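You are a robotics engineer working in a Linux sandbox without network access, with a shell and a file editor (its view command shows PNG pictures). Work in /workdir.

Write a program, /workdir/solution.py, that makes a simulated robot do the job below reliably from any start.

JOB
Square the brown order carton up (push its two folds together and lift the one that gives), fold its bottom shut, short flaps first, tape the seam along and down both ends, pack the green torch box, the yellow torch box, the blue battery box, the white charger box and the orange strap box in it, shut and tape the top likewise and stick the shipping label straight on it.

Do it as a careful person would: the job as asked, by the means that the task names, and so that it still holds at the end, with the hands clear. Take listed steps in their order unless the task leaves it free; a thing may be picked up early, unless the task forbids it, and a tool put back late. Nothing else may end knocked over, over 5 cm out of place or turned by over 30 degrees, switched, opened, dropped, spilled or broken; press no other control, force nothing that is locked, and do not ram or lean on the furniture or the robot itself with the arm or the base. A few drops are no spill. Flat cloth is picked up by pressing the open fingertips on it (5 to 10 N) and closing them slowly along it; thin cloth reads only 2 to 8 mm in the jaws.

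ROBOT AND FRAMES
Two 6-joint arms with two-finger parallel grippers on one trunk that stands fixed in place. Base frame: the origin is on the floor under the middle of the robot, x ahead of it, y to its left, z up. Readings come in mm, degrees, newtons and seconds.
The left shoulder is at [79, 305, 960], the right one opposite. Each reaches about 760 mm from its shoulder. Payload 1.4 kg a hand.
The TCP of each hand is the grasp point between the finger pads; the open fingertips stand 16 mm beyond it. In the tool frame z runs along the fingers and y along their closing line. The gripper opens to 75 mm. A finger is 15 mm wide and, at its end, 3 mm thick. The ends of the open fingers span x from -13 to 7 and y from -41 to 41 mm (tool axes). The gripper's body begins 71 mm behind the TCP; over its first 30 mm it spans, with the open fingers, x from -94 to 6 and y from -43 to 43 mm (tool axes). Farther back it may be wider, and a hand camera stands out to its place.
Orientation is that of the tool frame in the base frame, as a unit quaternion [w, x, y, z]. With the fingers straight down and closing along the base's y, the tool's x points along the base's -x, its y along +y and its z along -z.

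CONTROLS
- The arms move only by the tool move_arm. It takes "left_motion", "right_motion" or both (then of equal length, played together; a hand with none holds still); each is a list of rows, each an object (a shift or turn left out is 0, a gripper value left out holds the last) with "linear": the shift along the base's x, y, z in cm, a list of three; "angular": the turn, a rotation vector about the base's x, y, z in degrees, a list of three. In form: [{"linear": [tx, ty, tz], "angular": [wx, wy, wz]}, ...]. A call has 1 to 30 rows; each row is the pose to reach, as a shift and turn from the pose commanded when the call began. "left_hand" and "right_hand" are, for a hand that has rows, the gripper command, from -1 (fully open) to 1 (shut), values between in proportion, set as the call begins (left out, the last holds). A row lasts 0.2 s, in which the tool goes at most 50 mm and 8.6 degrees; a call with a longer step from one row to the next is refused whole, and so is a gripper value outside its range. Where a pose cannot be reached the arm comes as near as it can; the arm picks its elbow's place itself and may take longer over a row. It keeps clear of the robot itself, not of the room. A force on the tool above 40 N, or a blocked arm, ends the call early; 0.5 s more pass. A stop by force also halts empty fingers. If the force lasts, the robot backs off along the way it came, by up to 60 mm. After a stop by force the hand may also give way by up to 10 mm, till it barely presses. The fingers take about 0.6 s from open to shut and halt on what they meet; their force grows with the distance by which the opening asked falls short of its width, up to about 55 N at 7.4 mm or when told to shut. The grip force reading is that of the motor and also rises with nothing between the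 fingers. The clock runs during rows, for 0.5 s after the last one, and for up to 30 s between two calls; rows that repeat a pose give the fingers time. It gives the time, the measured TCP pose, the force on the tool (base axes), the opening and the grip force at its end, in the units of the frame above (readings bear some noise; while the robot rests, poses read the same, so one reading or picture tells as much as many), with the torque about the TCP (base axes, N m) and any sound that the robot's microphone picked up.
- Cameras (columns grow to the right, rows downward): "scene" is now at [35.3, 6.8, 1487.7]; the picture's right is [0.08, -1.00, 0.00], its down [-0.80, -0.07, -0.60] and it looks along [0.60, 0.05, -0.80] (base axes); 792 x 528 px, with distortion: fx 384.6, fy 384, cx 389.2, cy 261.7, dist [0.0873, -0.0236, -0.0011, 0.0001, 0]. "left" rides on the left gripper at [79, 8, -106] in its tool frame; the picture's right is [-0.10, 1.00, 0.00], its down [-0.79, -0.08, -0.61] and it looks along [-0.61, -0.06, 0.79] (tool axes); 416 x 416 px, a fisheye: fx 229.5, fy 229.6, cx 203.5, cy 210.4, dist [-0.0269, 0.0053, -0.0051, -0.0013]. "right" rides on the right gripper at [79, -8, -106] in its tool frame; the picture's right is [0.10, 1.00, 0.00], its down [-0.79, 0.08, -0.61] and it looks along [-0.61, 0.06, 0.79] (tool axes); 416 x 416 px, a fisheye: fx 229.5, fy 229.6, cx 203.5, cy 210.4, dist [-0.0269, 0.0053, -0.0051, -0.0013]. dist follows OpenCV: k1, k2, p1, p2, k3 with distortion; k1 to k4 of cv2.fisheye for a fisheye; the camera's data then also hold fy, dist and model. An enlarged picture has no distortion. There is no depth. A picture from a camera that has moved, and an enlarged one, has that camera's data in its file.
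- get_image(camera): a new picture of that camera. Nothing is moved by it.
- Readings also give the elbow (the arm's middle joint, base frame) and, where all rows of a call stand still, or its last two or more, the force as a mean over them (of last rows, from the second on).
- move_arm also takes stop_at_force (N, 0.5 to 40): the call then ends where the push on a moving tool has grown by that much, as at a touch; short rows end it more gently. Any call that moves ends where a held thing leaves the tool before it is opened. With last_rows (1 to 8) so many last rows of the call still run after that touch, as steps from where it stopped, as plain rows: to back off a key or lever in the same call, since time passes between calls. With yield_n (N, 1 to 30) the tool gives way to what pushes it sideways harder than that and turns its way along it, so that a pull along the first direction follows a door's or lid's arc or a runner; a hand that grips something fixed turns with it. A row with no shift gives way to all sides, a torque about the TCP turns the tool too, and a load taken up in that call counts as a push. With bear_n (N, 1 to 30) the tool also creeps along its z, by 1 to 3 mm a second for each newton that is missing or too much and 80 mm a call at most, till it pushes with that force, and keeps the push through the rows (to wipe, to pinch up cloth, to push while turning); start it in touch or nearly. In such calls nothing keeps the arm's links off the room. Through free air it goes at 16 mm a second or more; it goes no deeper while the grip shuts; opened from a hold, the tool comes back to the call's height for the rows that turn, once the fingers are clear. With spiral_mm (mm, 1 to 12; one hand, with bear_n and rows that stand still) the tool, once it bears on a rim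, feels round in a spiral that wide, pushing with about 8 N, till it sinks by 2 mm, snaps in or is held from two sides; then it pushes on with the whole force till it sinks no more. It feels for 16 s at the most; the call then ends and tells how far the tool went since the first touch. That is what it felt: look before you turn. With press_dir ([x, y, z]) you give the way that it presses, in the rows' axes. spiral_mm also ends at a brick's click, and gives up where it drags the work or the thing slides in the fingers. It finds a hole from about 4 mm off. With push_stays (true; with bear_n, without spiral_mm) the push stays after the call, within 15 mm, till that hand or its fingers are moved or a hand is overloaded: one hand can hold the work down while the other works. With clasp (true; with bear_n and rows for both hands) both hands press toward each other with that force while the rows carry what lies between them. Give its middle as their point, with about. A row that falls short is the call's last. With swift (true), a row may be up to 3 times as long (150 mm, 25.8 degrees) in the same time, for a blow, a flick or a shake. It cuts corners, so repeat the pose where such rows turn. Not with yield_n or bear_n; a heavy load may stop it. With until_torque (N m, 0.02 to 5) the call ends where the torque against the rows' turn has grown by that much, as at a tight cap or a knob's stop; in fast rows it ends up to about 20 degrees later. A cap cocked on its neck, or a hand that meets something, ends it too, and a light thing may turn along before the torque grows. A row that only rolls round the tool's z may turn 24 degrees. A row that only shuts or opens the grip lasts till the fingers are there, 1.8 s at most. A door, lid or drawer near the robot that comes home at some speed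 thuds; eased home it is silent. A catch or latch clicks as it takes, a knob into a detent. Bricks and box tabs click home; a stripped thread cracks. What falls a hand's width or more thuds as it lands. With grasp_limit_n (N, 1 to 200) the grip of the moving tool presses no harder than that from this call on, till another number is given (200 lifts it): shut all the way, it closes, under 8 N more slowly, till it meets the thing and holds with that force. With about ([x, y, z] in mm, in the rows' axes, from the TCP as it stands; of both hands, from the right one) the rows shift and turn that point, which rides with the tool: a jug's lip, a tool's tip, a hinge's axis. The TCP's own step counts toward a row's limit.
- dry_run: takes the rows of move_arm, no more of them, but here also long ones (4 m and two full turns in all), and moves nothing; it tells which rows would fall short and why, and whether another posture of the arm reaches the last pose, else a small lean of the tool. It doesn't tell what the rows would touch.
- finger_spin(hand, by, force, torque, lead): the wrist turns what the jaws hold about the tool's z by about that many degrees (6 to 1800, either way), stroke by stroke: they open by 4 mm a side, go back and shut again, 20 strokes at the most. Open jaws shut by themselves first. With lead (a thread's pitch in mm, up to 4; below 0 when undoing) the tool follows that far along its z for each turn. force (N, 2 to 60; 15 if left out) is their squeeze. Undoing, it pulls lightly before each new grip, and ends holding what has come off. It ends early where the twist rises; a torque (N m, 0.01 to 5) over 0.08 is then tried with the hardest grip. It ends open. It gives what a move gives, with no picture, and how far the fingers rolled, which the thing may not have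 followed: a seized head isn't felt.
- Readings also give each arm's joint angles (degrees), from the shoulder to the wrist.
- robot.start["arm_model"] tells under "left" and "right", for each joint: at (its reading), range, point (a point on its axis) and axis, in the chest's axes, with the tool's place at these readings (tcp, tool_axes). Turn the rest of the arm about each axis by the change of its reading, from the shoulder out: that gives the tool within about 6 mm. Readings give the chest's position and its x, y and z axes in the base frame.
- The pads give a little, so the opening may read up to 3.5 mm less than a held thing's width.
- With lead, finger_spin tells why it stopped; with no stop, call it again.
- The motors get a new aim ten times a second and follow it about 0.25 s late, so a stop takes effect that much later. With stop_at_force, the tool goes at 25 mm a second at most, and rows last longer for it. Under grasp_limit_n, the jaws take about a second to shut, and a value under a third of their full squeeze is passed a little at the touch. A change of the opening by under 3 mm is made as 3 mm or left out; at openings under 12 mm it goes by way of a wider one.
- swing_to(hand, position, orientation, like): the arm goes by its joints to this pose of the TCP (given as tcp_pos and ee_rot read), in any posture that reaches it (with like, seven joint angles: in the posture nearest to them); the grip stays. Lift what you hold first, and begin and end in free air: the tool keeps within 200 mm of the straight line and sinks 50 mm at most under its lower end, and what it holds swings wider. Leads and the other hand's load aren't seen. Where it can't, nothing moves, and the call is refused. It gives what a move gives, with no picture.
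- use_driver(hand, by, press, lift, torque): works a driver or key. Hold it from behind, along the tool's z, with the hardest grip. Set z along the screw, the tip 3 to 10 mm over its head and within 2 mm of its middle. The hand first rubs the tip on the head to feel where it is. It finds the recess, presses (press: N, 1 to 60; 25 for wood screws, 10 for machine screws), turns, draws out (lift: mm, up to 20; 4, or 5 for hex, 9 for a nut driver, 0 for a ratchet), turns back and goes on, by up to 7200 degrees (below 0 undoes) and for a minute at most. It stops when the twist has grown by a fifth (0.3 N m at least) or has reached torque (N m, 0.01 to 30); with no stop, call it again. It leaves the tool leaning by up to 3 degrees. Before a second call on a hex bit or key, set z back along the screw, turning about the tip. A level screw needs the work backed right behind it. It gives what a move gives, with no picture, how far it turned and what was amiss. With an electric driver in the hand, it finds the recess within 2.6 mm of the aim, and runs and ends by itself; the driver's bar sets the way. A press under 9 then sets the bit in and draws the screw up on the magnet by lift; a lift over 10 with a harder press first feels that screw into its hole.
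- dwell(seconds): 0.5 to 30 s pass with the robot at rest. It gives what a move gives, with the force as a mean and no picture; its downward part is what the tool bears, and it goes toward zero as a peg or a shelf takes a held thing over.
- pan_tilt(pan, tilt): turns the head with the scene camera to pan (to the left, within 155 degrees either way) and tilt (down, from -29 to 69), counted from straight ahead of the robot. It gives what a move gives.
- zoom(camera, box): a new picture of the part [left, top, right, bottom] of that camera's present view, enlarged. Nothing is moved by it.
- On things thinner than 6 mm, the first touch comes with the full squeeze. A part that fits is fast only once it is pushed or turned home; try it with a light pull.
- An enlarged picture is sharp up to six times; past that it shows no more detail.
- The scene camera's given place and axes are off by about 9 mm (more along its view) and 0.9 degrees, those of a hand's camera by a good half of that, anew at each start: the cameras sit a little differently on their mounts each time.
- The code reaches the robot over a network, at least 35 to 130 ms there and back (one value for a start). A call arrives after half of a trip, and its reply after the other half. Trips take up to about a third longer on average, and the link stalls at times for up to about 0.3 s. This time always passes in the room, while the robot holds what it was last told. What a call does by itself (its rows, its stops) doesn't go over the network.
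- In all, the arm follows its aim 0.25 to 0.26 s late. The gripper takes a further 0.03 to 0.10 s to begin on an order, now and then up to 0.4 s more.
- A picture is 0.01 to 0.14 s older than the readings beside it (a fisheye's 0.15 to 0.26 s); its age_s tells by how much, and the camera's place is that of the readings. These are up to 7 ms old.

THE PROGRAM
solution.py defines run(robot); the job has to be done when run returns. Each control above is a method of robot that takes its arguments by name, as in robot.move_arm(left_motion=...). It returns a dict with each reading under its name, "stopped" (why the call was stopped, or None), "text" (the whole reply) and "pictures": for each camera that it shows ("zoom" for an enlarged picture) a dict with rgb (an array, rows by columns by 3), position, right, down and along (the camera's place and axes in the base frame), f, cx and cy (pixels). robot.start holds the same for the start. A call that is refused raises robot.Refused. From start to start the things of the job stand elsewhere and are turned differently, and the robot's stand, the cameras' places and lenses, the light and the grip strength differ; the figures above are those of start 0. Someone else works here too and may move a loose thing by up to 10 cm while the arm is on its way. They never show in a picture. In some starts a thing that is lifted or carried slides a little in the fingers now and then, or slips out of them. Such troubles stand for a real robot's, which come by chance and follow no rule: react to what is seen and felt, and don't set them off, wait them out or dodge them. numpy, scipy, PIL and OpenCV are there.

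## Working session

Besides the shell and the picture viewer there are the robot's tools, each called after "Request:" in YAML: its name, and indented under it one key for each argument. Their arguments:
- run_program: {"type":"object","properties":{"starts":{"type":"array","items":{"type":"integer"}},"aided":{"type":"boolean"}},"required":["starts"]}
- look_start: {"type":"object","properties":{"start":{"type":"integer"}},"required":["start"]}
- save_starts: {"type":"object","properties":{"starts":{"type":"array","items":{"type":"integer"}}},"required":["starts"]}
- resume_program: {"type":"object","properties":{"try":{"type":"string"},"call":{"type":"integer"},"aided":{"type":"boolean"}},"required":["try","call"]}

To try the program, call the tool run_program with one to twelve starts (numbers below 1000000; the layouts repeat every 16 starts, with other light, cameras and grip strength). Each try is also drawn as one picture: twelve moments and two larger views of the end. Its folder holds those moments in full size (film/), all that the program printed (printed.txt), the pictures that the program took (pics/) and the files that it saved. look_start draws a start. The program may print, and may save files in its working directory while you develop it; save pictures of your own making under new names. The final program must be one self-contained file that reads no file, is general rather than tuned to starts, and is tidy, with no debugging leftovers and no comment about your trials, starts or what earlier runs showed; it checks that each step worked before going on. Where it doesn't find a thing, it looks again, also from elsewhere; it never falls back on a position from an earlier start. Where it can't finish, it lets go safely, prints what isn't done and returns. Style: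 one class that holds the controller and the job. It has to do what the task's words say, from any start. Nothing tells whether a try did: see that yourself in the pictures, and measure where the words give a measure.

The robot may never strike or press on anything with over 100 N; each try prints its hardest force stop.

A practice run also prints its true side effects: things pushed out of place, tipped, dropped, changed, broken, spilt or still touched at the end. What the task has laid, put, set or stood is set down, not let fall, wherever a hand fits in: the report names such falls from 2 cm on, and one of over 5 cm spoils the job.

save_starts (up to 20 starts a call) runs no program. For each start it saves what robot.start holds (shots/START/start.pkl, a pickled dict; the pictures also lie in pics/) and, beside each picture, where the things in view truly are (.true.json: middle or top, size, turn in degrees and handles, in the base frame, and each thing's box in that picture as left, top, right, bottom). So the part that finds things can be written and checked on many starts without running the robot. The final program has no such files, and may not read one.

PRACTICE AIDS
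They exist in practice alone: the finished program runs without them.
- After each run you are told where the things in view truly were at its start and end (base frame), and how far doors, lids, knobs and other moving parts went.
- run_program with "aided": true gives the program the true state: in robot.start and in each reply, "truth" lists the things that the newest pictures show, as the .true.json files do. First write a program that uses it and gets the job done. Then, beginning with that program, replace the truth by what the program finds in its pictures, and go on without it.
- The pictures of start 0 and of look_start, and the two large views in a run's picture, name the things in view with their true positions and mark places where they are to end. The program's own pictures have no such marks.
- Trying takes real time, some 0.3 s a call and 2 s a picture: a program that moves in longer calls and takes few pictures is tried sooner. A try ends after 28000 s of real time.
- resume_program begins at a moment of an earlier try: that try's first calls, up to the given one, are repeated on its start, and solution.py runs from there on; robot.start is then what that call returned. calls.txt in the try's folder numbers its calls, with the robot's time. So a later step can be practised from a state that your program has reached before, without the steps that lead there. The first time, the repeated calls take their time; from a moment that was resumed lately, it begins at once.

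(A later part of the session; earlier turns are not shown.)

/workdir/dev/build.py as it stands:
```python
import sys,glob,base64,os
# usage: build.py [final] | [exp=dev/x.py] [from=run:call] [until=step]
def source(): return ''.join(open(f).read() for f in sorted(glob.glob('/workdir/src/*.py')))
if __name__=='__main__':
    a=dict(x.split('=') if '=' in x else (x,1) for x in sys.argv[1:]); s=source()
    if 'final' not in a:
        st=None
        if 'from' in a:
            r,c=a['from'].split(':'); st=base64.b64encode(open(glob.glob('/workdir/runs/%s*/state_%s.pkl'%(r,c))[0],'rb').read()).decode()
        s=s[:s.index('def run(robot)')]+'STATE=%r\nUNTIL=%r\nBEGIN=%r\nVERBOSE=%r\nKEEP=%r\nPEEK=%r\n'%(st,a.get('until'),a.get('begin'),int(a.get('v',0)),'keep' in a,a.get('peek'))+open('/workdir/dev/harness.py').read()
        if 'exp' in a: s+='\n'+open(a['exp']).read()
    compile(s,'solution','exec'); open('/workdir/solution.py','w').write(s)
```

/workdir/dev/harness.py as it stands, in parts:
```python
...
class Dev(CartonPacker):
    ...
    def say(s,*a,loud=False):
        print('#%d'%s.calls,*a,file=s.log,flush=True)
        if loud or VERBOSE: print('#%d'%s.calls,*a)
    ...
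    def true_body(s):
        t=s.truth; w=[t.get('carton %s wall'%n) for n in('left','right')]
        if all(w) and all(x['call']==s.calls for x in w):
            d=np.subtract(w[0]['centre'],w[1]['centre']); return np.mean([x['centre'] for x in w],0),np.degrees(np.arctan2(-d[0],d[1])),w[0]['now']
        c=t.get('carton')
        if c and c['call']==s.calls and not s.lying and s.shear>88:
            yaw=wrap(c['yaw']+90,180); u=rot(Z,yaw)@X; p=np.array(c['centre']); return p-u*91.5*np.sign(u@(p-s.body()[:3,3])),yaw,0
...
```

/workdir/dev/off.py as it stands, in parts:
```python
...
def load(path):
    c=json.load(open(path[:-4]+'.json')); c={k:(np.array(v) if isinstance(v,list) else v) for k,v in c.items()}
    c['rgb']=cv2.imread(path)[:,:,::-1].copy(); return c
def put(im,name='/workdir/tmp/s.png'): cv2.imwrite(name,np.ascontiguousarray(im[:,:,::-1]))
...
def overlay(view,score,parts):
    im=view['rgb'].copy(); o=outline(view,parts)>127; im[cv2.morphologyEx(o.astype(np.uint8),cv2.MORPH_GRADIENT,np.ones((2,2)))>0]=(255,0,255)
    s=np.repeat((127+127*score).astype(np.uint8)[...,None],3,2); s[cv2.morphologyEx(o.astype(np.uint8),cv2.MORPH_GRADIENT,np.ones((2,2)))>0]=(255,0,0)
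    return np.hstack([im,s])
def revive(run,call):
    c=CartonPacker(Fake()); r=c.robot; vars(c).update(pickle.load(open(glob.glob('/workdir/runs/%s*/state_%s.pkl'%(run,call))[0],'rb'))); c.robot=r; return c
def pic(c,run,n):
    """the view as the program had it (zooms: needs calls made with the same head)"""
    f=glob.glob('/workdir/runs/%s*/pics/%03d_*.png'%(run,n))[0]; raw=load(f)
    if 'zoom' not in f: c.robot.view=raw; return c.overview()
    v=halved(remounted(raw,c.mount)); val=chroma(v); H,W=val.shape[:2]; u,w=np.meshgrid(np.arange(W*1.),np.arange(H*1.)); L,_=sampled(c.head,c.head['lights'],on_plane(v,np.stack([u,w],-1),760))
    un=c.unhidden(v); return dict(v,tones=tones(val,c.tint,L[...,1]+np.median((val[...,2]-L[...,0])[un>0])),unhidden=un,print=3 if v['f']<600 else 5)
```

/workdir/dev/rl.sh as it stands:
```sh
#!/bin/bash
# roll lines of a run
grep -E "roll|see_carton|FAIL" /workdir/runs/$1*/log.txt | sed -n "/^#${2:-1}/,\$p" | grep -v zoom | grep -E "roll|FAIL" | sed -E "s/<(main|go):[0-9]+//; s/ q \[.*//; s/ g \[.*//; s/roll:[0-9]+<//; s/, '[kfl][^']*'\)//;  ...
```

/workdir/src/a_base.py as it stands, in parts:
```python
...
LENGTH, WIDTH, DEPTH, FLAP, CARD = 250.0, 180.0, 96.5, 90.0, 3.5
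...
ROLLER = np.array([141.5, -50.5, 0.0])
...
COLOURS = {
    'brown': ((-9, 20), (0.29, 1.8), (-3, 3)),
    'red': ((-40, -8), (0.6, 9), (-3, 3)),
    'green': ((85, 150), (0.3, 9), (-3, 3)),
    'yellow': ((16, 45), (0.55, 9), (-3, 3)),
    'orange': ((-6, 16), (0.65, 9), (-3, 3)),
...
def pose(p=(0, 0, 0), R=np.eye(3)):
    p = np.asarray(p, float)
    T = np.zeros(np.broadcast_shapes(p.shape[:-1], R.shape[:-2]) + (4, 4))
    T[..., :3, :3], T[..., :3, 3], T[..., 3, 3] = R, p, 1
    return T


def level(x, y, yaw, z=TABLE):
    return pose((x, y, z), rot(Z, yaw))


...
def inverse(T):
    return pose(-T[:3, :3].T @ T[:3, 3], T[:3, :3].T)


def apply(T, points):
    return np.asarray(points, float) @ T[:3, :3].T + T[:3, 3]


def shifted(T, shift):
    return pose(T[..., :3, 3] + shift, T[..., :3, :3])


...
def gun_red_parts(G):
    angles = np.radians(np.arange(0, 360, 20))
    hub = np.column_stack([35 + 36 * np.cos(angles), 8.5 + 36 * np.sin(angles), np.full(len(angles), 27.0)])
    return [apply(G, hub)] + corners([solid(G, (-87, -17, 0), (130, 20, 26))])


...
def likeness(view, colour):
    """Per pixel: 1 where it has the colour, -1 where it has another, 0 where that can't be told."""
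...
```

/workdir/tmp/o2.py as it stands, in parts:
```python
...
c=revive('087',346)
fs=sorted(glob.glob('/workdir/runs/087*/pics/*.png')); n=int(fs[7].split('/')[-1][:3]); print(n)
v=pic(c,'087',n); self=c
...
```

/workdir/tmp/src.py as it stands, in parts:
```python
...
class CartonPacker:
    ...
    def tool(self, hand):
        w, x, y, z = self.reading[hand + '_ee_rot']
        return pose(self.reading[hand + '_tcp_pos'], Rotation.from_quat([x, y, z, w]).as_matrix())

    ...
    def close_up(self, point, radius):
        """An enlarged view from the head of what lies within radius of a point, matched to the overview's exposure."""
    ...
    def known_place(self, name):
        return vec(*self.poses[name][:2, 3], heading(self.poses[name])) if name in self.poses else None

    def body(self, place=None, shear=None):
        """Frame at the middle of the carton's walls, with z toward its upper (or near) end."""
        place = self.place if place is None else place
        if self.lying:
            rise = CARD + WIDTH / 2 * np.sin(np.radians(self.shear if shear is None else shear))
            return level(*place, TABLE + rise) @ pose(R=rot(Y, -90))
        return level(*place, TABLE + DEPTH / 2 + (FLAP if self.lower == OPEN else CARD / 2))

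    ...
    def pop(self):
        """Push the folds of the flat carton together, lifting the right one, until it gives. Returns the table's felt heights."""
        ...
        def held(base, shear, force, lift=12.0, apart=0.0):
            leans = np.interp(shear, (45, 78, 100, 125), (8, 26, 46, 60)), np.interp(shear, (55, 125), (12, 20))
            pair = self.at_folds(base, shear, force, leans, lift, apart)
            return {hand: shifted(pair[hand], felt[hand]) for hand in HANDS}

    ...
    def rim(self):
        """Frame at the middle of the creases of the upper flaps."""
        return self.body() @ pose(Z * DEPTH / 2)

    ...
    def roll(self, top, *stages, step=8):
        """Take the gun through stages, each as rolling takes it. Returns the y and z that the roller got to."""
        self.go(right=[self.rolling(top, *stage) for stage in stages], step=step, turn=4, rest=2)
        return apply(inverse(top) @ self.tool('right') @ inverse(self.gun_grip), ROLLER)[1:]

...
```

View /workdir/tmp/s.png

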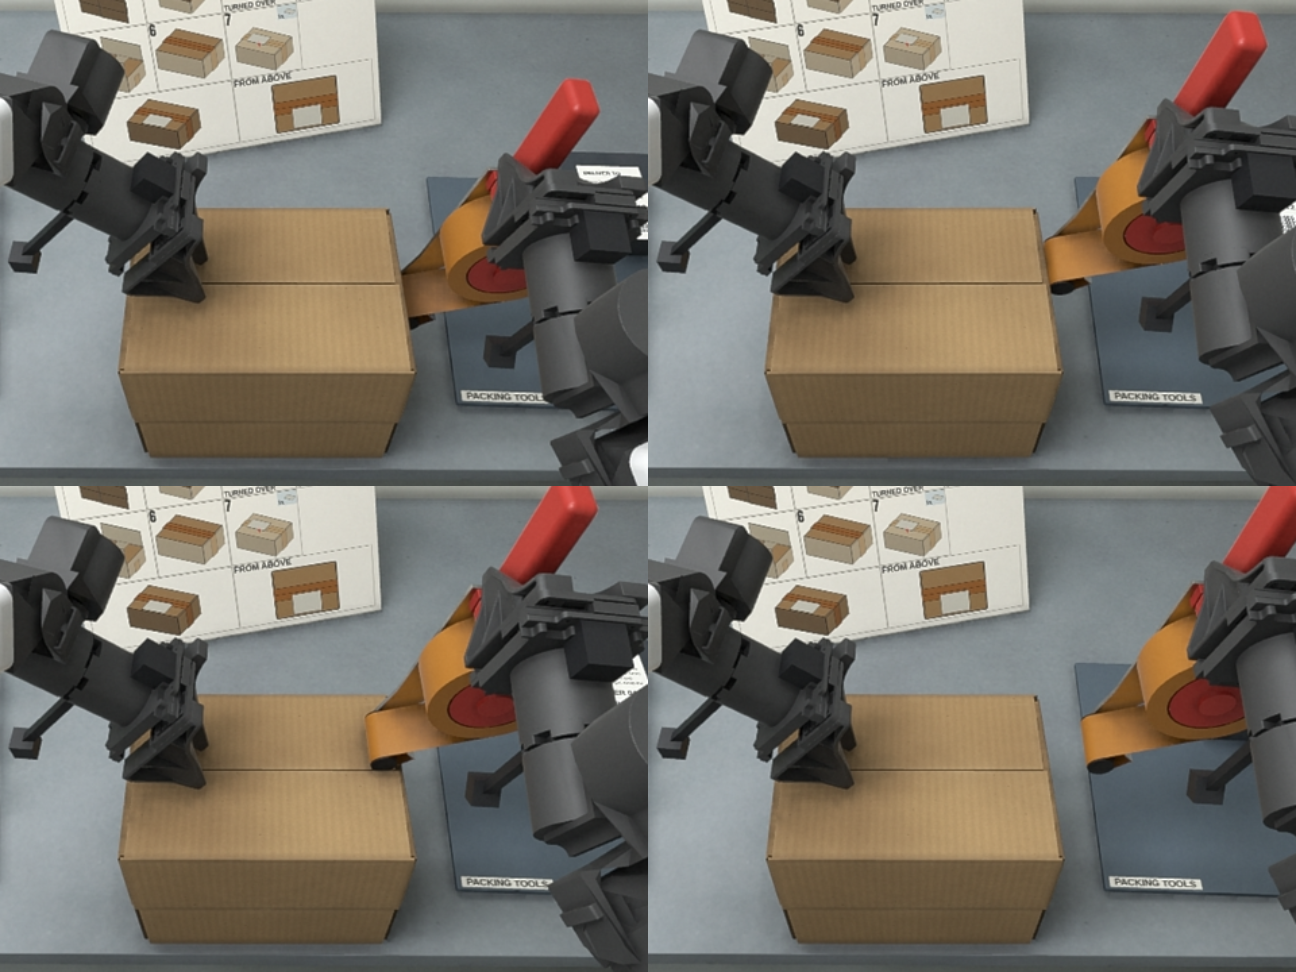

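```bash
cd /workdir && dev/rl.sh 102_start1 1 | grep -E "heard|peek" | cut -c1-150 | sed -E 's/peek [a-z_]+:[0-9]+ //' | head -60; cat > dev/picn.py <<'E'
import sys,glob,re,os
def pics_of(run):
    """call number -> picture file, for zoom and get_image calls"""
    d=glob.glob('/workdir/runs/%s*'%run)[0]; calls=[int(m.group(1)) for l in open(d+'/log.txt') for m in [re.match(r'#(\d+) (zoom|get_image)',l)] if m]
    files=[f for f in sorted(glob.glob(d+'/pics/*.png'),key=lambda f:int(os.path.basename(f).split('_')[0])) if not os.path.basename(f).startswith('000')]
    return dict(zip(calls,files))
if __name__=='__main__':
    # picn.py cols width [crop=l,t,r,b] run:call ...
    import cv2,numpy as np
    cols,w=int(sys.argv[1]),int(sys.argv[2]); a=sys.argv[3:]; crop=None
    if a[0].startswith('crop'): crop=[int(x) for x in a.pop(0)[5:].split(',')]
    ims=[]
    for x in a:
        r,ns=x.split(':'); P=pics_of(r)
        for n in ns.split(','):
            n=min(k for k in P if k>=int(n)); im=cv2.imread(P[n])
            if crop: im=im[crop[1]:crop[3],crop[0]:crop[2]]
            im=cv2.resize(im,(w,w*im.shape[0]//im.shape[1]),interpolation=cv2.INTER_AREA if w<im.shape[1] else cv2.INTER_CUBIC); cv2.putText(im,'%s #%d'%(r,n),(3,14),0,.45,(0,255,255),1); ims.append(im)
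    ims+=[0*ims[0]]*(-len(ims)%cols); cv2.imwrite('/workdir/tmp/s.png',np.vstack([np.hstack(ims[i:i+cols]) for i in range(0,len(ims),cols)]))
E
grep -E "STEP" runs/102_start[13]/log.txt | cut -c1-70 | grep -E "STEP (7|8|14|15|17)"
```

```text
#129 (([334.0, 3.0, 879.0], -92.0, 90) gun err [-7. 4.2 12.4] roller [ 1.9 -132.3 -44.7] 87.0 90 0 
#130 ! tape_right_end:1417 ['heard: rip']
#131 (([333.0, 7.0, 882.0], -92.0, 90) gun err [-5.9 3.6 12.6] roller [ 7.5 -127.1 14.7] 79.0 92 1 
#133 (([333.0, 3.0, 879.0], -92.0, 90) gun err [-6.3 2.1 12.4] roller [ 0.3 -102.4 26.8] 85.0 91 1 
#134 ! tape_seam:1450 ['heard: snap, rip, rip']
#135 (([333.0, 3.0, 879.0], -92.0, 90) gun err [-6. 0.8 8. ] roller [ 3.6 28.1 22.7] -20.0 91 3 
#139 ! tape_seam:1458 ['heard: snap']
#141 (([333.0, 3.0, 879.0], -92.0, 90) gun err [-6.2 -3. 14.3] roller [ 3.7 104.6 24.7] -73.0 94 3 
#144 ! tape_left_end:1432 ['heard: rip']
#145 (([333.0, 3.0, 879.0], -92.0, 90) gun err [-3.5 -3.4 18.4] roller [ 1.9 150.9 -14.3] -72.0 94 4 
#146 ! tape_left_end:1438 ['heard: rip']
#147 (([333.0, 0.0, 879.0], -94.0, 90) gun err [-2.4 -6.2 17.9] roller [ 0.7 138.6 -19.5] -72.0 94 5 
#148 ! tape_left_end:1439 ['heard: rip']
#149 (([333.0, 0.0, 879.0], -94.0, 90) gun err [-2.2 -5.1 17.7] roller [ 0.7 139.3 -51.8] -72.0 94 6 
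#151 (([333.0, 0.0, 879.0], -94.0, 90) gun err [-6. -1.8 19.5] roller [ 1.9 156.2 -49. ] -72.0 94 6 
#154 ! tape_seam:1464 ['heard: snap']
#155 (([333.0, 0.0, 879.0], -94.0, 90) gun err [-4.4 -2.9 12. ] roller [ 1.9 2.4 44.7] -83.0 91 6 
#403 ! tape_right_end:1415 ['heard: rip']
#404 (([540.0, 1.0, 790.0], -90.0, 90) gun err [-6.5 7.1 11.7] roller [ 2. -132.3 -44.8] 111.0 85 1
#405 ! tape_right_end:1417 ['heard: snap, rip, rip']
#406 (([540.0, 1.0, 790.0], -90.0, 90) gun err [-5.6 6.8 12.8] roller [ 7.5 -130.8 9.9] 107.0 86 3
#408 (([540.0, 1.0, 790.0], -90.0, 90) gun err [-6. 4.3 12. ] roller [ 0.4 -97.2 26.6] 107.0 86 3
#409 ! tape_seam:1450 ['heard: rip, rip']
#410 (([540.0, 1.0, 790.0], -90.0, 90) gun err [-7.9 5. 7. ] roller [ 4.6 26.7 21.6] -36.0 92 5
#414 ! tape_seam:1458 ['heard: snap']
#416 (([540.0, 1.0, 790.0], -90.0, 90) gun err [-8.1 0.4 13.1] roller [ 3.3 104.6 22.2] -71.0 94 5
#419 ! tape_left_end:1432 ['heard: rip']
#420 (([540.0, 1.0, 790.0], -90.0, 90) gun err [-5.8 -1.4 16.6] roller [ 1.1 151.9 -13.4] -69.0 94 7
#421 ! tape_left_end:1438 ['heard: rip']
#422 (([540.0, 1.0, 790.0], -90.0, 90) gun err [-4. -4.6 15.7] roller [ 0.8 145.7 -19.2] -68.0 95 8
#423 ! tape_left_end:1439 ['heard: rip, snap, rip']
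#424 (([540.0, 1.0, 790.0], -90.0, 90) gun err [-4.2 -3.3 14.7] roller [ 0.9 146.5 -52.7] -68.0 95 10
#426 (([540.0, 1.0, 790.0], -90.0, 90) gun err [-7.1 0.3 17.3] roller [ 2.3 159.7 -45.6] -69.0 94 10
#429 ! tape_seam:1464 ['heard: snap']
#430 (([540.0, 1.0, 790.0], -90.0, 90) gun err [-5.1 0.8 10.8] roller [ 3.1 4.8 45. ] -75.0 92 10
runs/102_start1/log.txt:#161 STEP 7 tip it over t=314
runs/102_start1/log.txt:#169 STEP 8 stand it upright t=338
runs/102_start1/log.txt:#436 STEP 14 put the tape gun back t=900
runs/102_start1/log.txt:#450 STEP 15 take the label t=928
runs/102_start1/log.txt:#468 STEP 17 rub the label down t=962
runs/102_start3/log.txt:#170 STEP 7 tip it over t=319
runs/102_start3/log.txt:#178 STEP 8 stand it upright t=343
runs/102_start3/log.txt:#413 STEP 14 put the tape gun back t=823
runs/102_start3/log.txt:#427 STEP 15 take the label t=852
runs/102_start3/log.txt:#445 STEP 17 rub the label down t=884
```

```bash
cd /workdir && python3 dev/picn.py 3 480 crop=176,60,616,420 102_start1:135,141,162 102_start3:144,150,171 102_start1:416,455 102_start3:440
```

```text
(no output)
```

View /workdir/tmp/s.png

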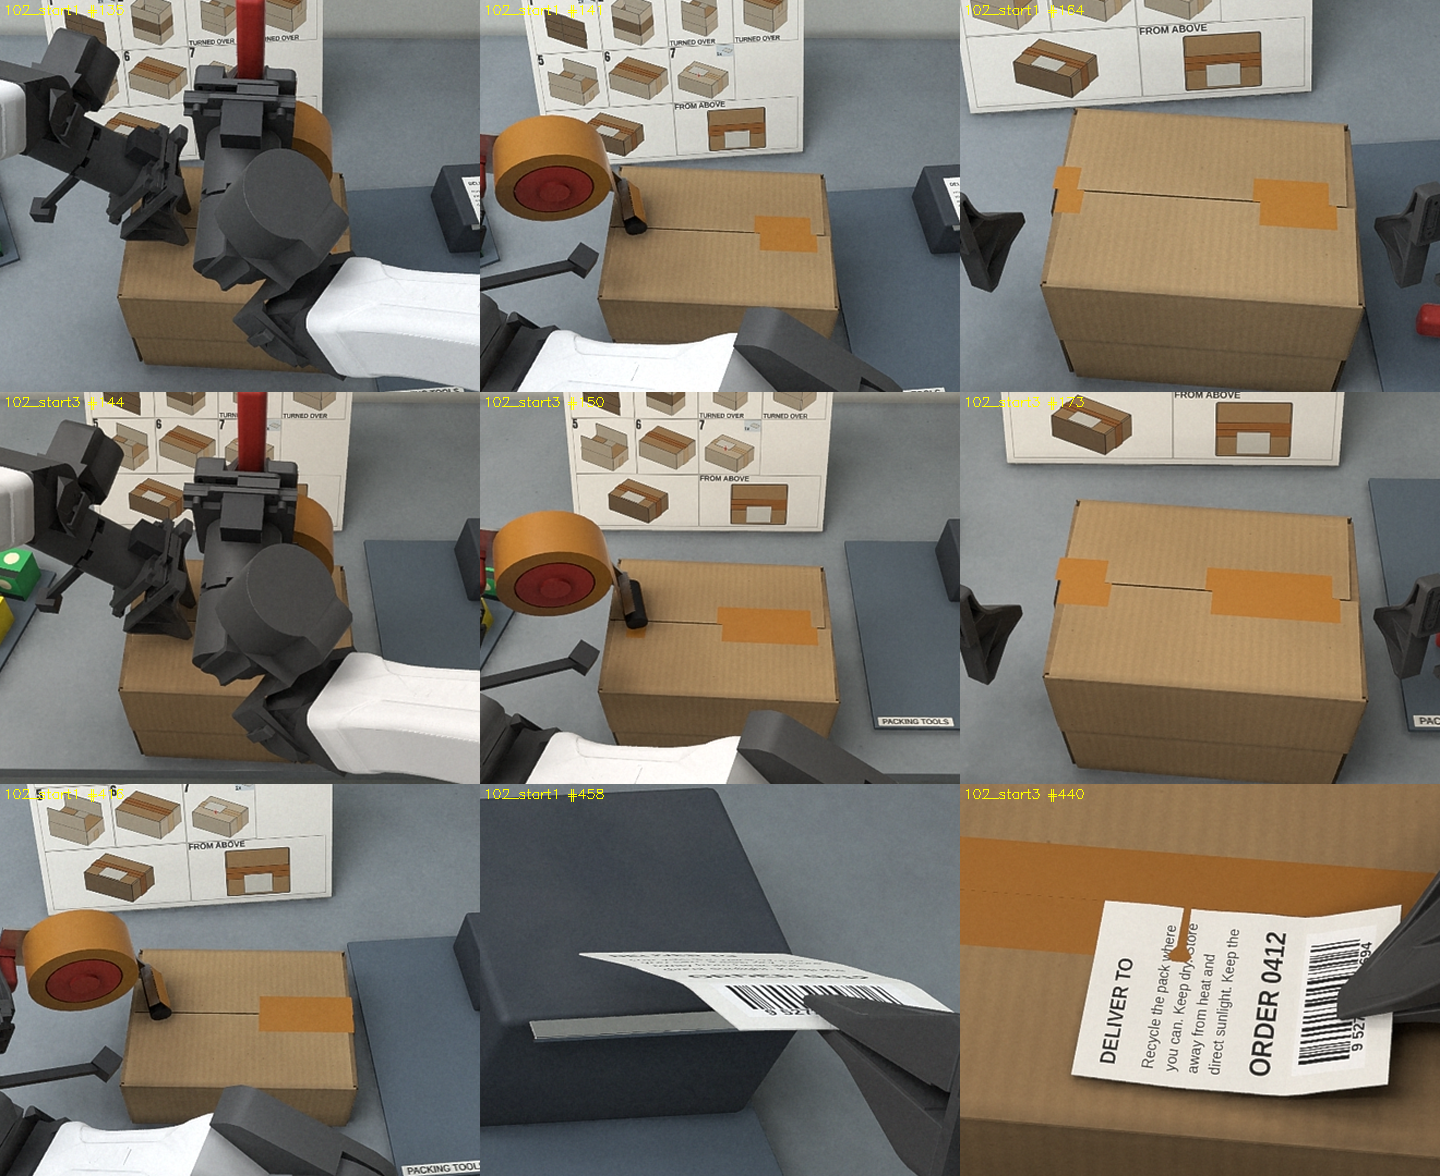

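```bash
cd /workdir && grep -E "see_gun" runs/102_start1/log.txt | head -8 | cut -c1-100; python3 dev/picn.py 2 790 102_start1:21,48; grep -l -i "lean\|blade" dev/e*.py | tr '\n' ' '; dev/rl.sh 102_start3 380 | grep -E "heard|peek" | cut -c1-150 | sed -E 's/peek [a-z_]+:[0-9]+ //' | tail -18
```

```text
#38 see_gun gun [ 462.9 -212.   777. ] err [ 0.9 -1.   0. ] 0.8
#49 see_gun gun [ 389.6 -366.2  777. ] err [-0.4 -2.2  0. ] -0.2
#118 see_gun gun [ 389.8 -366.5  777. ] err [-0.2 -2.5  0. ] -0.0
#120 see_gun gun [ 389.8 -366.5  777. ] err [-0.2 -2.5  0. ] -0.0
#393 see_gun gun [ 389.5 -365.4  777. ] err [ 0.5 -2.4  0. ] 0.1
#395 see_gun gun [ 389.9 -365.4  777. ] err [ 0.9 -2.4  0. ] 0.1
#437 see_gun gun [ 390.6 -365.8  777. ] err [ 0.6 -1.8  0. ] -0.2
#439 see_gun gun [ 390.6 -365.9  777. ] err [ 0.6 -1.9  0. ] -0.2
dev/e10.py dev/e27.py dev/e7.py dev/e7b.py dev/e9b.py #380 ! tape_right_end:1415 ['heard: rip']
#381 (([535.0, -8.0, 790.0], -95.0, 90) gun err [-5.5 5.3 10.4] roller [ -5.6 -135.3 -50.1] 108.0 84 1
#382 ! tape_right_end:1417 ['heard: rip, snap, rip, rip']
#383 (([535.0, -8.0, 790.0], -95.0, 90) gun err [-5.8 2.6 10.6] roller [ -3. -90. 30.4] 94.0 88 4
#385 (([535.0, -8.0, 790.0], -95.0, 90) gun err [-5.3 2.6 8.9] roller [ -5.8 -102.3 24.2] 103.0 85 4
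#386 ! tape_seam:1450 ['heard: rip, rip, rip']
#387 (([535.0, -8.0, 790.0], -95.0, 90) gun err [-6.9 3.1 5.3] roller [-2.2 27.3 19.2] 33.0 92 7
#391 ! tape_seam:1458 ['heard: rip, rip, rip']
#392 ! tape_seam:1458 ['heard: rip']
#393 (([535.0, -8.0, 790.0], -95.0, 90) gun err [-7.4 0.5 13.4] roller [-3.2 99.4 23.9] -70.0 95 11
#397 (([535.0, -8.0, 790.0], -95.0, 90) gun err [-4.2 -1. 17.1] roller [ -6.4 149.7 -19.7] -69.0 95 11
#399 (([535.0, -8.0, 790.0], -95.0, 90) gun err [-4.1 -3.5 16.5] roller [ -6.9 144.6 -26.2] -68.0 95 11
#401 (([535.0, -8.0, 790.0], -95.0, 90) gun err [-5.4 -2.1 15. ] roller [ -6.5 145.5 -60.6] -67.0 96 11
#403 (([535.0, -8.0, 790.0], -95.0, 90) gun err [-6.9 1. 18.3] roller [ -5.5 154.3 -54.5] -69.0 95 11
#407 (([535.0, -8.0, 790.0], -95.0, 90) gun err [-4.8 -1. 9.6] roller [-5.8 1.7 41.1] -80.0 91 11
```

View /workdir/tmp/s.png

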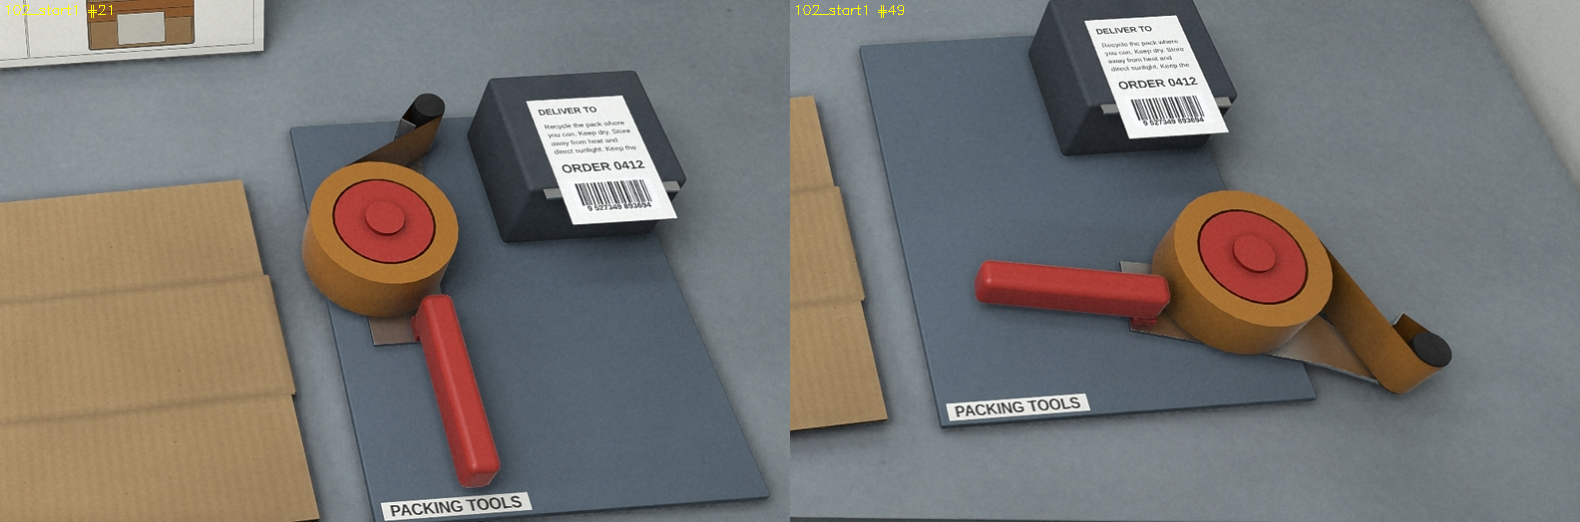

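```bash
cd /workdir && cat > dev/e60.py <<'E'
def main(c):
    top=shifted(c.rim(),CARD/2*Z)
    def trial(att,f,dx=0,step=8):
        t=top@pose((dx,0,0))
        c.roll(t,(-70,60,att),step=25); c.roll(t,(-70,22,att),(-70,20,att,(0,-f)))
        c.sounds=[]; r=c.roll(t,(20,20,att,(2,-f)),step=step); F=c.reading['right_ft_force']; s1=[x for x in c.sounds if x]
        c.close_up(c.body()[:3,3]+Z*60,330); g=c.truth['red tape gun']; G=c.tool('right')@inverse(c.gun_grip); e=G[:3,3]-g['centre']
        c.sounds=[]; c.roll(t,(10,60,att),(-60,150,att),step=25)
        c.say(att,f,dx,step,s1,[x for x in c.sounds if x],r,F,'err',e,g['yaw'],g['tilt'],loud=True)
    for a in [((0,0,0),7),((0,0,0),4),((0,0,0),10),((-10,0,0),7),((12,0,0),7),((0,0,4),7),((0,0,-4),7),((0,0,0),7,-10),((0,0,0),7,10),((0,8,0),7),((0,-8,0),7),((0,0,0),7,0,4)]: trial(*a)
E
python3 dev/build.py from=102_start1:133 exp=dev/e60.py
```

```text
(no output)
```

Request:
resume_program:
  try: "102_start1"
  call: 133
  aided: true

```text
start 1: the program ran to its end; ended at 387 s after 62 calls; force stops 0; side effects: od gun is still touched; od carton back bottom is still touched; od carton front bottom is still touched; picture: runs/103_start1/film.png
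truly, at the start (base frame, mm): brown order carton middle [391.0, 179.0, 742.0], turned -83.0 degrees; green torch box middle [487.0, 437.0, 776.0], turned 117.0 degrees; brown order carton inside top [349.0, 174.0, 833.0], turned -83.0 degrees; yellow torch box middle [567.0, 478.0, 776.0], turned 117.0 degrees; blue battery box middle [662.0, 467.0, 759.0], turned 117.0 degrees; white charger box middle [616.0, 560.0, 765.0], turned 117.0 degrees; orange strap box middle [702.0, 545.0, 760.0], turned 117.0 degrees; shipping label middle [542.0, -360.0, 823.0], turned -85.0 degrees; brown order carton back bottom flap middle [321.0, -11.0, 752.0], turned to 0.0 degrees (shut 90.0, open 0.0); brown order carton front bottom flap middle [298.0, 167.0, 742.0], turned to 0.0 degrees (shut 90.0, open 0.0); brown order carton back wall middle [414.0, 1.0, 752.0], turned to 178.0 degrees (shut 90.0, open 0.0); brown order carton left bottom flap middle [297.0, 202.0, 749.0], turned to 0.0 degrees (shut 90.0, open 0.0); brown order carton left wall middle [386.0, 214.0, 749.0], turned to 2.0 degrees (shut 90.0, open 0.0); brown order carton back top flap middle [507.0, 13.0, 752.0], turned to 0.0 degrees (shut 90.0, open 0.0); brown order carton left top flap middle [476.0, 226.0, 749.0], turned to 0.0 degrees (shut 90.0, open 0.0); brown order carton front top flap middle [484.0, 191.0, 742.0], turned to 0.0 degrees (shut 90.0, open 0.0)
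truly, at the end (base frame, mm): brown order carton middle [334.0, 4.0, 879.0], turned -92.0 degrees; green torch box middle [487.0, 437.0, 776.0], turned 117.0 degrees; brown order carton inside top [425.0, 0.0, 921.0], turned -92.0 degrees; yellow torch box middle [567.0, 478.0, 776.0], turned 117.0 degrees; blue battery box middle [662.0, 467.0, 759.0], turned 117.0 degrees; orange strap box middle [702.0, 545.0, 760.0], turned 117.0 degrees; shipping label middle [542.0, -360.0, 823.0], turned -85.0 degrees; brown order carton left bottom flap middle [430.0, 84.0, 923.0], turned to 90.0 degrees (shut 90.0, open 0.0); red tape gun middle [432.0, -105.0, 1209.0], turned -67.0 degrees; brown order carton back bottom flap middle [472.0, 5.0, 927.0], turned to 90.3 degrees (shut 90.0, open 0.0); brown order carton front bottom flap middle [379.0, 2.0, 927.0], turned to 90.3 degrees (shut 90.0, open 0.0); brown order carton left wall middle [430.0, 130.0, 879.0], turned to 92.0 degrees (shut 90.0, open 0.0); brown order carton back wall middle [517.0, 3.0, 879.0], turned to 88.0 degrees (shut 90.0, open 0.0); brown order carton right bottom flap middle [421.0, -78.0, 923.0], turned to 90.0 degrees (shut 90.0, open 0.0); brown order carton left top flap middle [430.0, 130.0, 789.0], turned to 0.0 degrees (shut 90.0, open 0.0); brown order carton front top flap middle [335.0, 3.0, 785.0], turned to 2.2 degrees (shut 90.0, open 0.0)
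truly, parts that move: brown order carton back bottom flap turns from 90 (shut) to 0 (open) degrees: 0 at the start, -0.4 to 90.3 on the way, 90.3 at the end; brown order carton front bottom flap turns from 90 (shut) to 0 (open) degrees: 0 at the start, -1.3 to 90.3 on the way, 90.3 at the end; brown order carton back wall turns from 90 (shut) to 0 (open) degrees: 178 at the start, 45 to 178 on the way, 88 at the end; brown order carton left bottom flap turns from 90 (shut) to 0 (open) degrees: 0 at the start, 0 to 90 on the way, 90 at the end; brown order carton left wall turns from 90 (shut) to 0 (open) degrees: 2 at the start, 2 to 135 on the way, 92 at the end; brown order carton back top flap turns from 90 (shut) to 0 (open) degrees: 0 at the start, 0 to 10.7 on the way, 5 at the end; brown order carton left top flap turns from 90 (shut) to 0 (open) degrees: 0 at the start, 0 to 0 on the way, 0 at the end; brown order carton front top flap turns from 90 (shut) to 0 (open) degrees: 0 at the start, -2.9 to 2.3 on the way, 2.2 at the end
#138 (0, 0, 0) 7 0 8 ['rip', 'rip'] ['snap'] [29.3 22.1] [-0.3, -1.5, 1.5] err [-5.4  1.1  8.5] 17.0 91
#143 (0, 0, 0) 4 0 8 ['rip'] ['snap'] [33.5 23.6] [-0.1, -1.9, -1.5] err [-5.3  0.7 10.3] 43.0 91
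#148 (0, 0, 0) 10 0 8 ['rip', 'rip'] ['rip', 'snap'] [25.9 20.7] [-0.1, -2.1, 5.9] err [-6.2  1.8  7.4] 2.0 91
#153 (-10, 0, 0) 7 0 8 ['rip', 'rip', 'rip'] ['snap'] [28.6 21.9] [-0.5, -1.2, 2.8] err [-6.2  2.1  8.9] 84.0 91
#158 (12, 0, 0) 7 0 8 ['rip', 'rip'] ['snap'] [31.8 21.8] [0.2, -1.7, 1.1] err [-5.6 -0.1  9.1] -87.0 91
#163 (0, 0, 4) 7 0 8 ['rip', 'rip', 'rip'] ['snap'] [32.6 22.5] [0.4, -1.1, 1.3] err [-5.1  1.4  8.9] 158.0 87
#168 (0, 0, -4) 7 0 8 ['rip', 'rip', 'rip'] ['snap'] [30.  22.8] [-0.1, -1.3, 2.2] err [-6.1  0.4  8.5] 8.0 95
#173 (0, 0, 0) 7 -10 8 ['rip', 'rip', 'rip'] ['snap'] [29.3 22. ] [-0.2, -1.6, 2.4] err [-5.1  1.2  9.3] 30.0 91
#178 (0, 0, 0) 7 10 8 [] [] [29.3 22. ] [-0.9, -1.2, 2.5] err [-5.4  0.6  9.3] 36.0 91
#183 (0, 8, 0) 7 0 8 ['rip', 'rip', 'rip'] ['snap'] [29.1 22.5] [-0.6, -2.3, 1.7] err [-6.2  1.   9.7] 70.0 90
#188 (0, -8, 0) 7 0 8 ['rip', 'rip'] ['snap'] [29.2 21.1] [0.6, 0.5, 3.5] err [-5.9 -0.   8.2] 23.0 91
#193 (0, 0, 0) 7 0 4 ['rip', 'rip', 'rip'] ['snap'] [29.  21.8] [0.5, -2.3, 2.0] err [-5.1  0.8  9.2] 30.0 91
#193 END step 6 t=384 cpu=2
```

```bash
cd /workdir && cat > dev/e60.py <<'E'
def main(c):
    top=shifted(c.rim(),CARD/2*Z)
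    def trial(att,f,dx=0,step=8):
        t=top@pose((dx,0,0))
        c.roll(t,(-70,60,att),step=25); c.roll(t,(-70,22,att),(-70,20,att,(0,-f)))
        c.sounds=[]; r=c.roll(t,(10,20,att,(2,-f)),step=step); s1=[x for x in c.sounds if x]
        c.close_up(c.body()[:3,3]+Z*60,330); g=c.truth['red tape gun']; G=c.tool('right')@inverse(c.gun_grip); e=G[:3,3]-g['centre']; b=c.true_body()
        c.sounds=[]; c.roll(t,(10,60,att),(-60,150,att),step=25)
        c.say(dx,s1,'roller x',apply(G,ROLLER)[0].round(1),'err',e,g['yaw'],g['tilt'],b and b[0],loud=True)
    for dx in (-36,-32,-28,-24,-20,3,6): trial((0,0,0),7,dx)
    for att in ((-10,0,0),(15,0,0),(35,0,0)):
        for y,z in ((-190,-50),(-190,40)):
            c.roll(top,(-190,60,att),(y,z,att),step=25); G=c.tool('right')@inverse(c.gun_grip); c.close_up(apply(G,(10,-15,0)),170); g=c.truth['red tape gun']; c.say(att,y,z,G[:3,3]-g['centre'],g['yaw'],g['tilt'],loud=True)
E
python3 dev/build.py from=102_start1:133 exp=dev/e60.py
```

```text
(no output)
```

Request:
resume_program:
  try: "102_start1"
  call: 133
  aided: true

```text
start 1: the program ran to its end; ended at 339 s after 49 calls; force stops 0; side effects: od gun is still touched; od carton back bottom is still touched; od carton front bottom is still touched; picture: runs/104_start1/film.png
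truly, at the start (base frame, mm): brown order carton middle [391.0, 179.0, 742.0], turned -83.0 degrees; green torch box middle [487.0, 437.0, 776.0], turned 117.0 degrees; brown order carton inside top [349.0, 174.0, 833.0], turned -83.0 degrees; yellow torch box middle [567.0, 478.0, 776.0], turned 117.0 degrees; blue battery box middle [662.0, 467.0, 759.0], turned 117.0 degrees; white charger box middle [616.0, 560.0, 765.0], turned 117.0 degrees; orange strap box middle [702.0, 545.0, 760.0], turned 117.0 degrees; shipping label middle [542.0, -360.0, 823.0], turned -85.0 degrees; brown order carton back bottom flap middle [321.0, -11.0, 752.0], turned to 0.0 degrees (shut 90.0, open 0.0); brown order carton front bottom flap middle [298.0, 167.0, 742.0], turned to 0.0 degrees (shut 90.0, open 0.0); brown order carton back wall middle [414.0, 1.0, 752.0], turned to 178.0 degrees (shut 90.0, open 0.0); brown order carton left bottom flap middle [297.0, 202.0, 749.0], turned to 0.0 degrees (shut 90.0, open 0.0); brown order carton left wall middle [386.0, 214.0, 749.0], turned to 2.0 degrees (shut 90.0, open 0.0); brown order carton back top flap middle [507.0, 13.0, 752.0], turned to 0.0 degrees (shut 90.0, open 0.0); brown order carton left top flap middle [476.0, 226.0, 749.0], turned to 0.0 degrees (shut 90.0, open 0.0); brown order carton front top flap middle [484.0, 191.0, 742.0], turned to 0.0 degrees (shut 90.0, open 0.0)
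truly, at the end (base frame, mm): brown order carton middle [333.0, 3.0, 879.0], turned -92.0 degrees; brown order carton inside top [425.0, 0.0, 921.0], turned -92.0 degrees; yellow torch box middle [567.0, 478.0, 776.0], turned 117.0 degrees; white charger box middle [616.0, 560.0, 765.0], turned 117.0 degrees; orange strap box middle [702.0, 545.0, 760.0], turned 117.0 degrees; shipping label middle [542.0, -360.0, 823.0], turned -85.0 degrees; brown order carton left bottom flap middle [430.0, 84.0, 923.0], turned to 90.0 degrees (shut 90.0, open 0.0); red tape gun middle [433.0, -148.0, 1107.0], turned -91.0 degrees; brown order carton back bottom flap middle [472.0, 5.0, 927.0], turned to 90.3 degrees (shut 90.0, open 0.0); brown order carton front bottom flap middle [379.0, 2.0, 927.0], turned to 90.3 degrees (shut 90.0, open 0.0); brown order carton left wall middle [430.0, 130.0, 879.0], turned to 92.0 degrees (shut 90.0, open 0.0); brown order carton back wall middle [517.0, 3.0, 879.0], turned to 88.0 degrees (shut 90.0, open 0.0); brown order carton right bottom flap middle [421.0, -78.0, 923.0], turned to 90.0 degrees (shut 90.0, open 0.0); brown order carton left top flap middle [430.0, 130.0, 789.0], turned to 0.0 degrees (shut 90.0, open 0.0); brown order carton right wall middle [421.0, -124.0, 879.0], turned to 92.0 degrees (shut 90.0, open 0.0); carton leaflet middle [792.0, 88.0, 873.0], turned -84.0 degrees
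truly, parts that move: brown order carton back bottom flap turns from 90 (shut) to 0 (open) degrees: 0 at the start, 0 to 90.3 on the way, 90.3 at the end; brown order carton front bottom flap turns from 90 (shut) to 0 (open) degrees: 0 at the start, 0 to 90.3 on the way, 90.3 at the end; brown order carton back wall turns from 90 (shut) to 0 (open) degrees: 178 at the start, 88 to 178 on the way, 88 at the end; brown order carton left bottom flap turns from 90 (shut) to 0 (open) degrees: 0 at the start, 0 to 90 on the way, 90 at the end; brown order carton left wall turns from 90 (shut) to 0 (open) degrees: 2 at the start, 2 to 92 on the way, 92 at the end; brown order carton back top flap turns from 90 (shut) to 0 (open) degrees: 0 at the start, 0 to 0 on the way, 0 at the end; brown order carton left top flap turns from 90 (shut) to 0 (open) degrees: 0 at the start, 0 to 0 on the way, 0 at the end; brown order carton front top flap turns from 90 (shut) to 0 (open) degrees: 0 at the start, 0 to 2.7 on the way, 2.4 at the end
#138 -36 [] roller x 396.7 err [-5.4  0.9  8.3] 15.0 91 [425.5   3.  879. ]
#143 -32 [] roller x 397.6 err [-5.7  0.9  8. ] 29.0 91 [425.5   3.  879. ]
#148 -28 ['rip'] roller x 403.6 err [-5.9  0.8  8.3] 29.0 91 [425.   3. 879.]
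#153 -24 ['rip', 'rip'] roller x 408.0 err [-6.1  1.7  8.9] 37.0 91 [425.   3. 879.]
#158 -20 ['rip', 'rip'] roller x 410.8 err [-5.2  1.4  8.4] 25.0 91 [425.   3. 879.]
#163 3 [] roller x 434.7 err [-5.9  0.9  9.1] 41.0 91 [425.5   3.  879. ]
#168 6 [] roller x 436.9 err [-5.9  0.7  9.2] 41.0 91 [425.5   3.  879. ]
#170 (-10, 0, 0) -190 -50 [-6.2 -0.1 12.9] 88.0 90
#172 (-10, 0, 0) -190 40 [-6.2  0.  12.2] 89.0 90
#174 (15, 0, 0) -190 -50 [-5.4 -0.4 11.1] -94.0 90
#176 (15, 0, 0) -190 40 [-5.5 -0.9 11.7] -93.0 90
#178 (35, 0, 0) -190 -50 [-6.3 -0.9 10.2] -91.0 90
#180 (35, 0, 0) -190 40 [-5.5 -1.4 11. ] -91.0 90
#180 END step 6 t=336 cpu=1
```

```bash
cd /workdir && python3 dev/picn.py 3 520 104_start1:170,172,174,176,178,180
```

```text
(no output)
```

View /workdir/tmp/s.png

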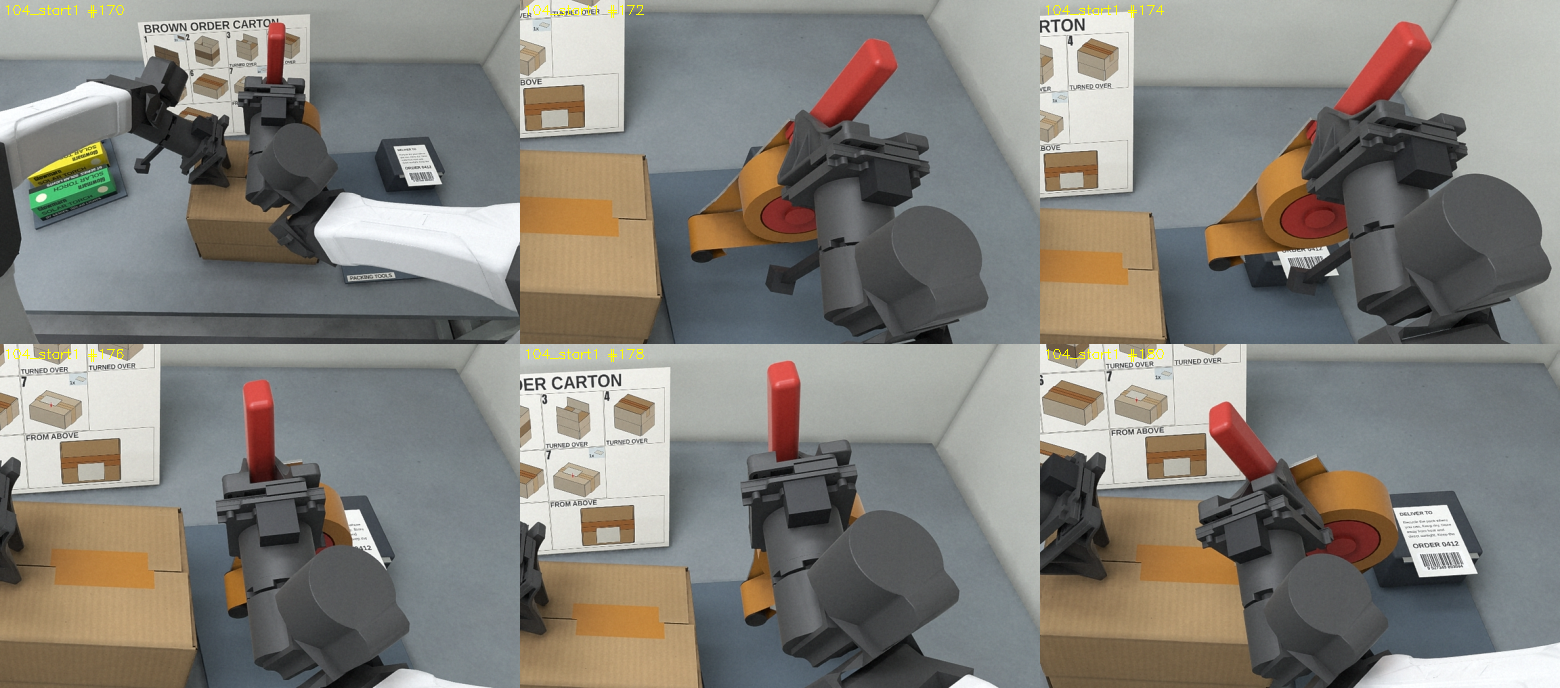

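```bash
cd /workdir && cat > dev/held.py <<'E'
exec(open('/workdir/dev/off.py').read())
import re
COLOURS['tape']=((-4,20),(0.85,9),(-3,3))
def calls_files(run):
    """call number -> picture file, by the camera-free count of calls.txt"""
    d=glob.glob('/workdir/runs/%s*'%run)[0]; calls=[int(m.group(1)) for l in open(d+'/log.txt') for m in [re.match(r'#(\d+) (zoom|get_image)',l)] if m]
    files=[f for f in sorted(glob.glob(d+'/pics/*.png'),key=lambda f:int(os.path.basename(f).split('_')[0])) if not os.path.basename(f).startswith('000')]
    if 'scene' in files[-1] and len(files)>len(calls): files=files[:-1]
    return dict(zip(calls[::-1],files[::-1]))
def view_at(run,n,free=True):
    c=revive(run,n); f=calls_files(run)[n]; load_=c.load['right']
    if free: c.load['right']=None
    v=pic(c,run,int(os.path.basename(f).split('_')[0])); c.load['right']=load_; return c,v
def disc(x,y,r,*zs):
    a=np.radians(np.arange(0,360,15)); return np.vstack([np.column_stack([x+r*np.cos(a),y+r*np.sin(a),np.full(len(a),z)]) for z in zs])
E
cat > tmp/g1.py <<'E'
exec(open('dev/held.py').read())
ims=[]
for run,n in (('102_start1',21),('102_start1',49),('104_start1',170),('102_start0',130)):
    c,v=view_at(run,n); t=c.truth['red tape gun']
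    G=level(*c.known_place('gun'),777) if n<100 else c.tool('right')@inverse(c.gun_grip)
    if n>100: G=pose(t['centre'],G[:3,:3])
    parts=[apply(G,disc(35,8.5,54,-24,24)),apply(G,disc(141.5,-50.5,12,-24,24))]+gun_red_parts(G)[1:]
    o=overlay(v,np.maximum(likeness(v,'tape'),likeness(v,'red')),parts); ims.append(o)
put(cv2.resize(np.vstack([np.hstack(ims[:2]),np.hstack(ims[2:])]),None,fx=1.15,fy=1.15))
E
python3 tmp/g1.py
```

```text
Traceback (most recent call last):
  File "/workdir/tmp/g1.py", line 4, in <module>
    c,v=view_at(run,n); t=c.truth['red tape gun']
                          ~~~~~~~^^^^^^^^^^^^^^^^
KeyError: 'red tape gun'
```

```bash
cd /workdir && sed -i "s/t=c.truth\['red tape gun'\]/t=c.truth.get('red tape gun')/" tmp/g1.py && python3 tmp/g1.py
```

```text
(no output)
```

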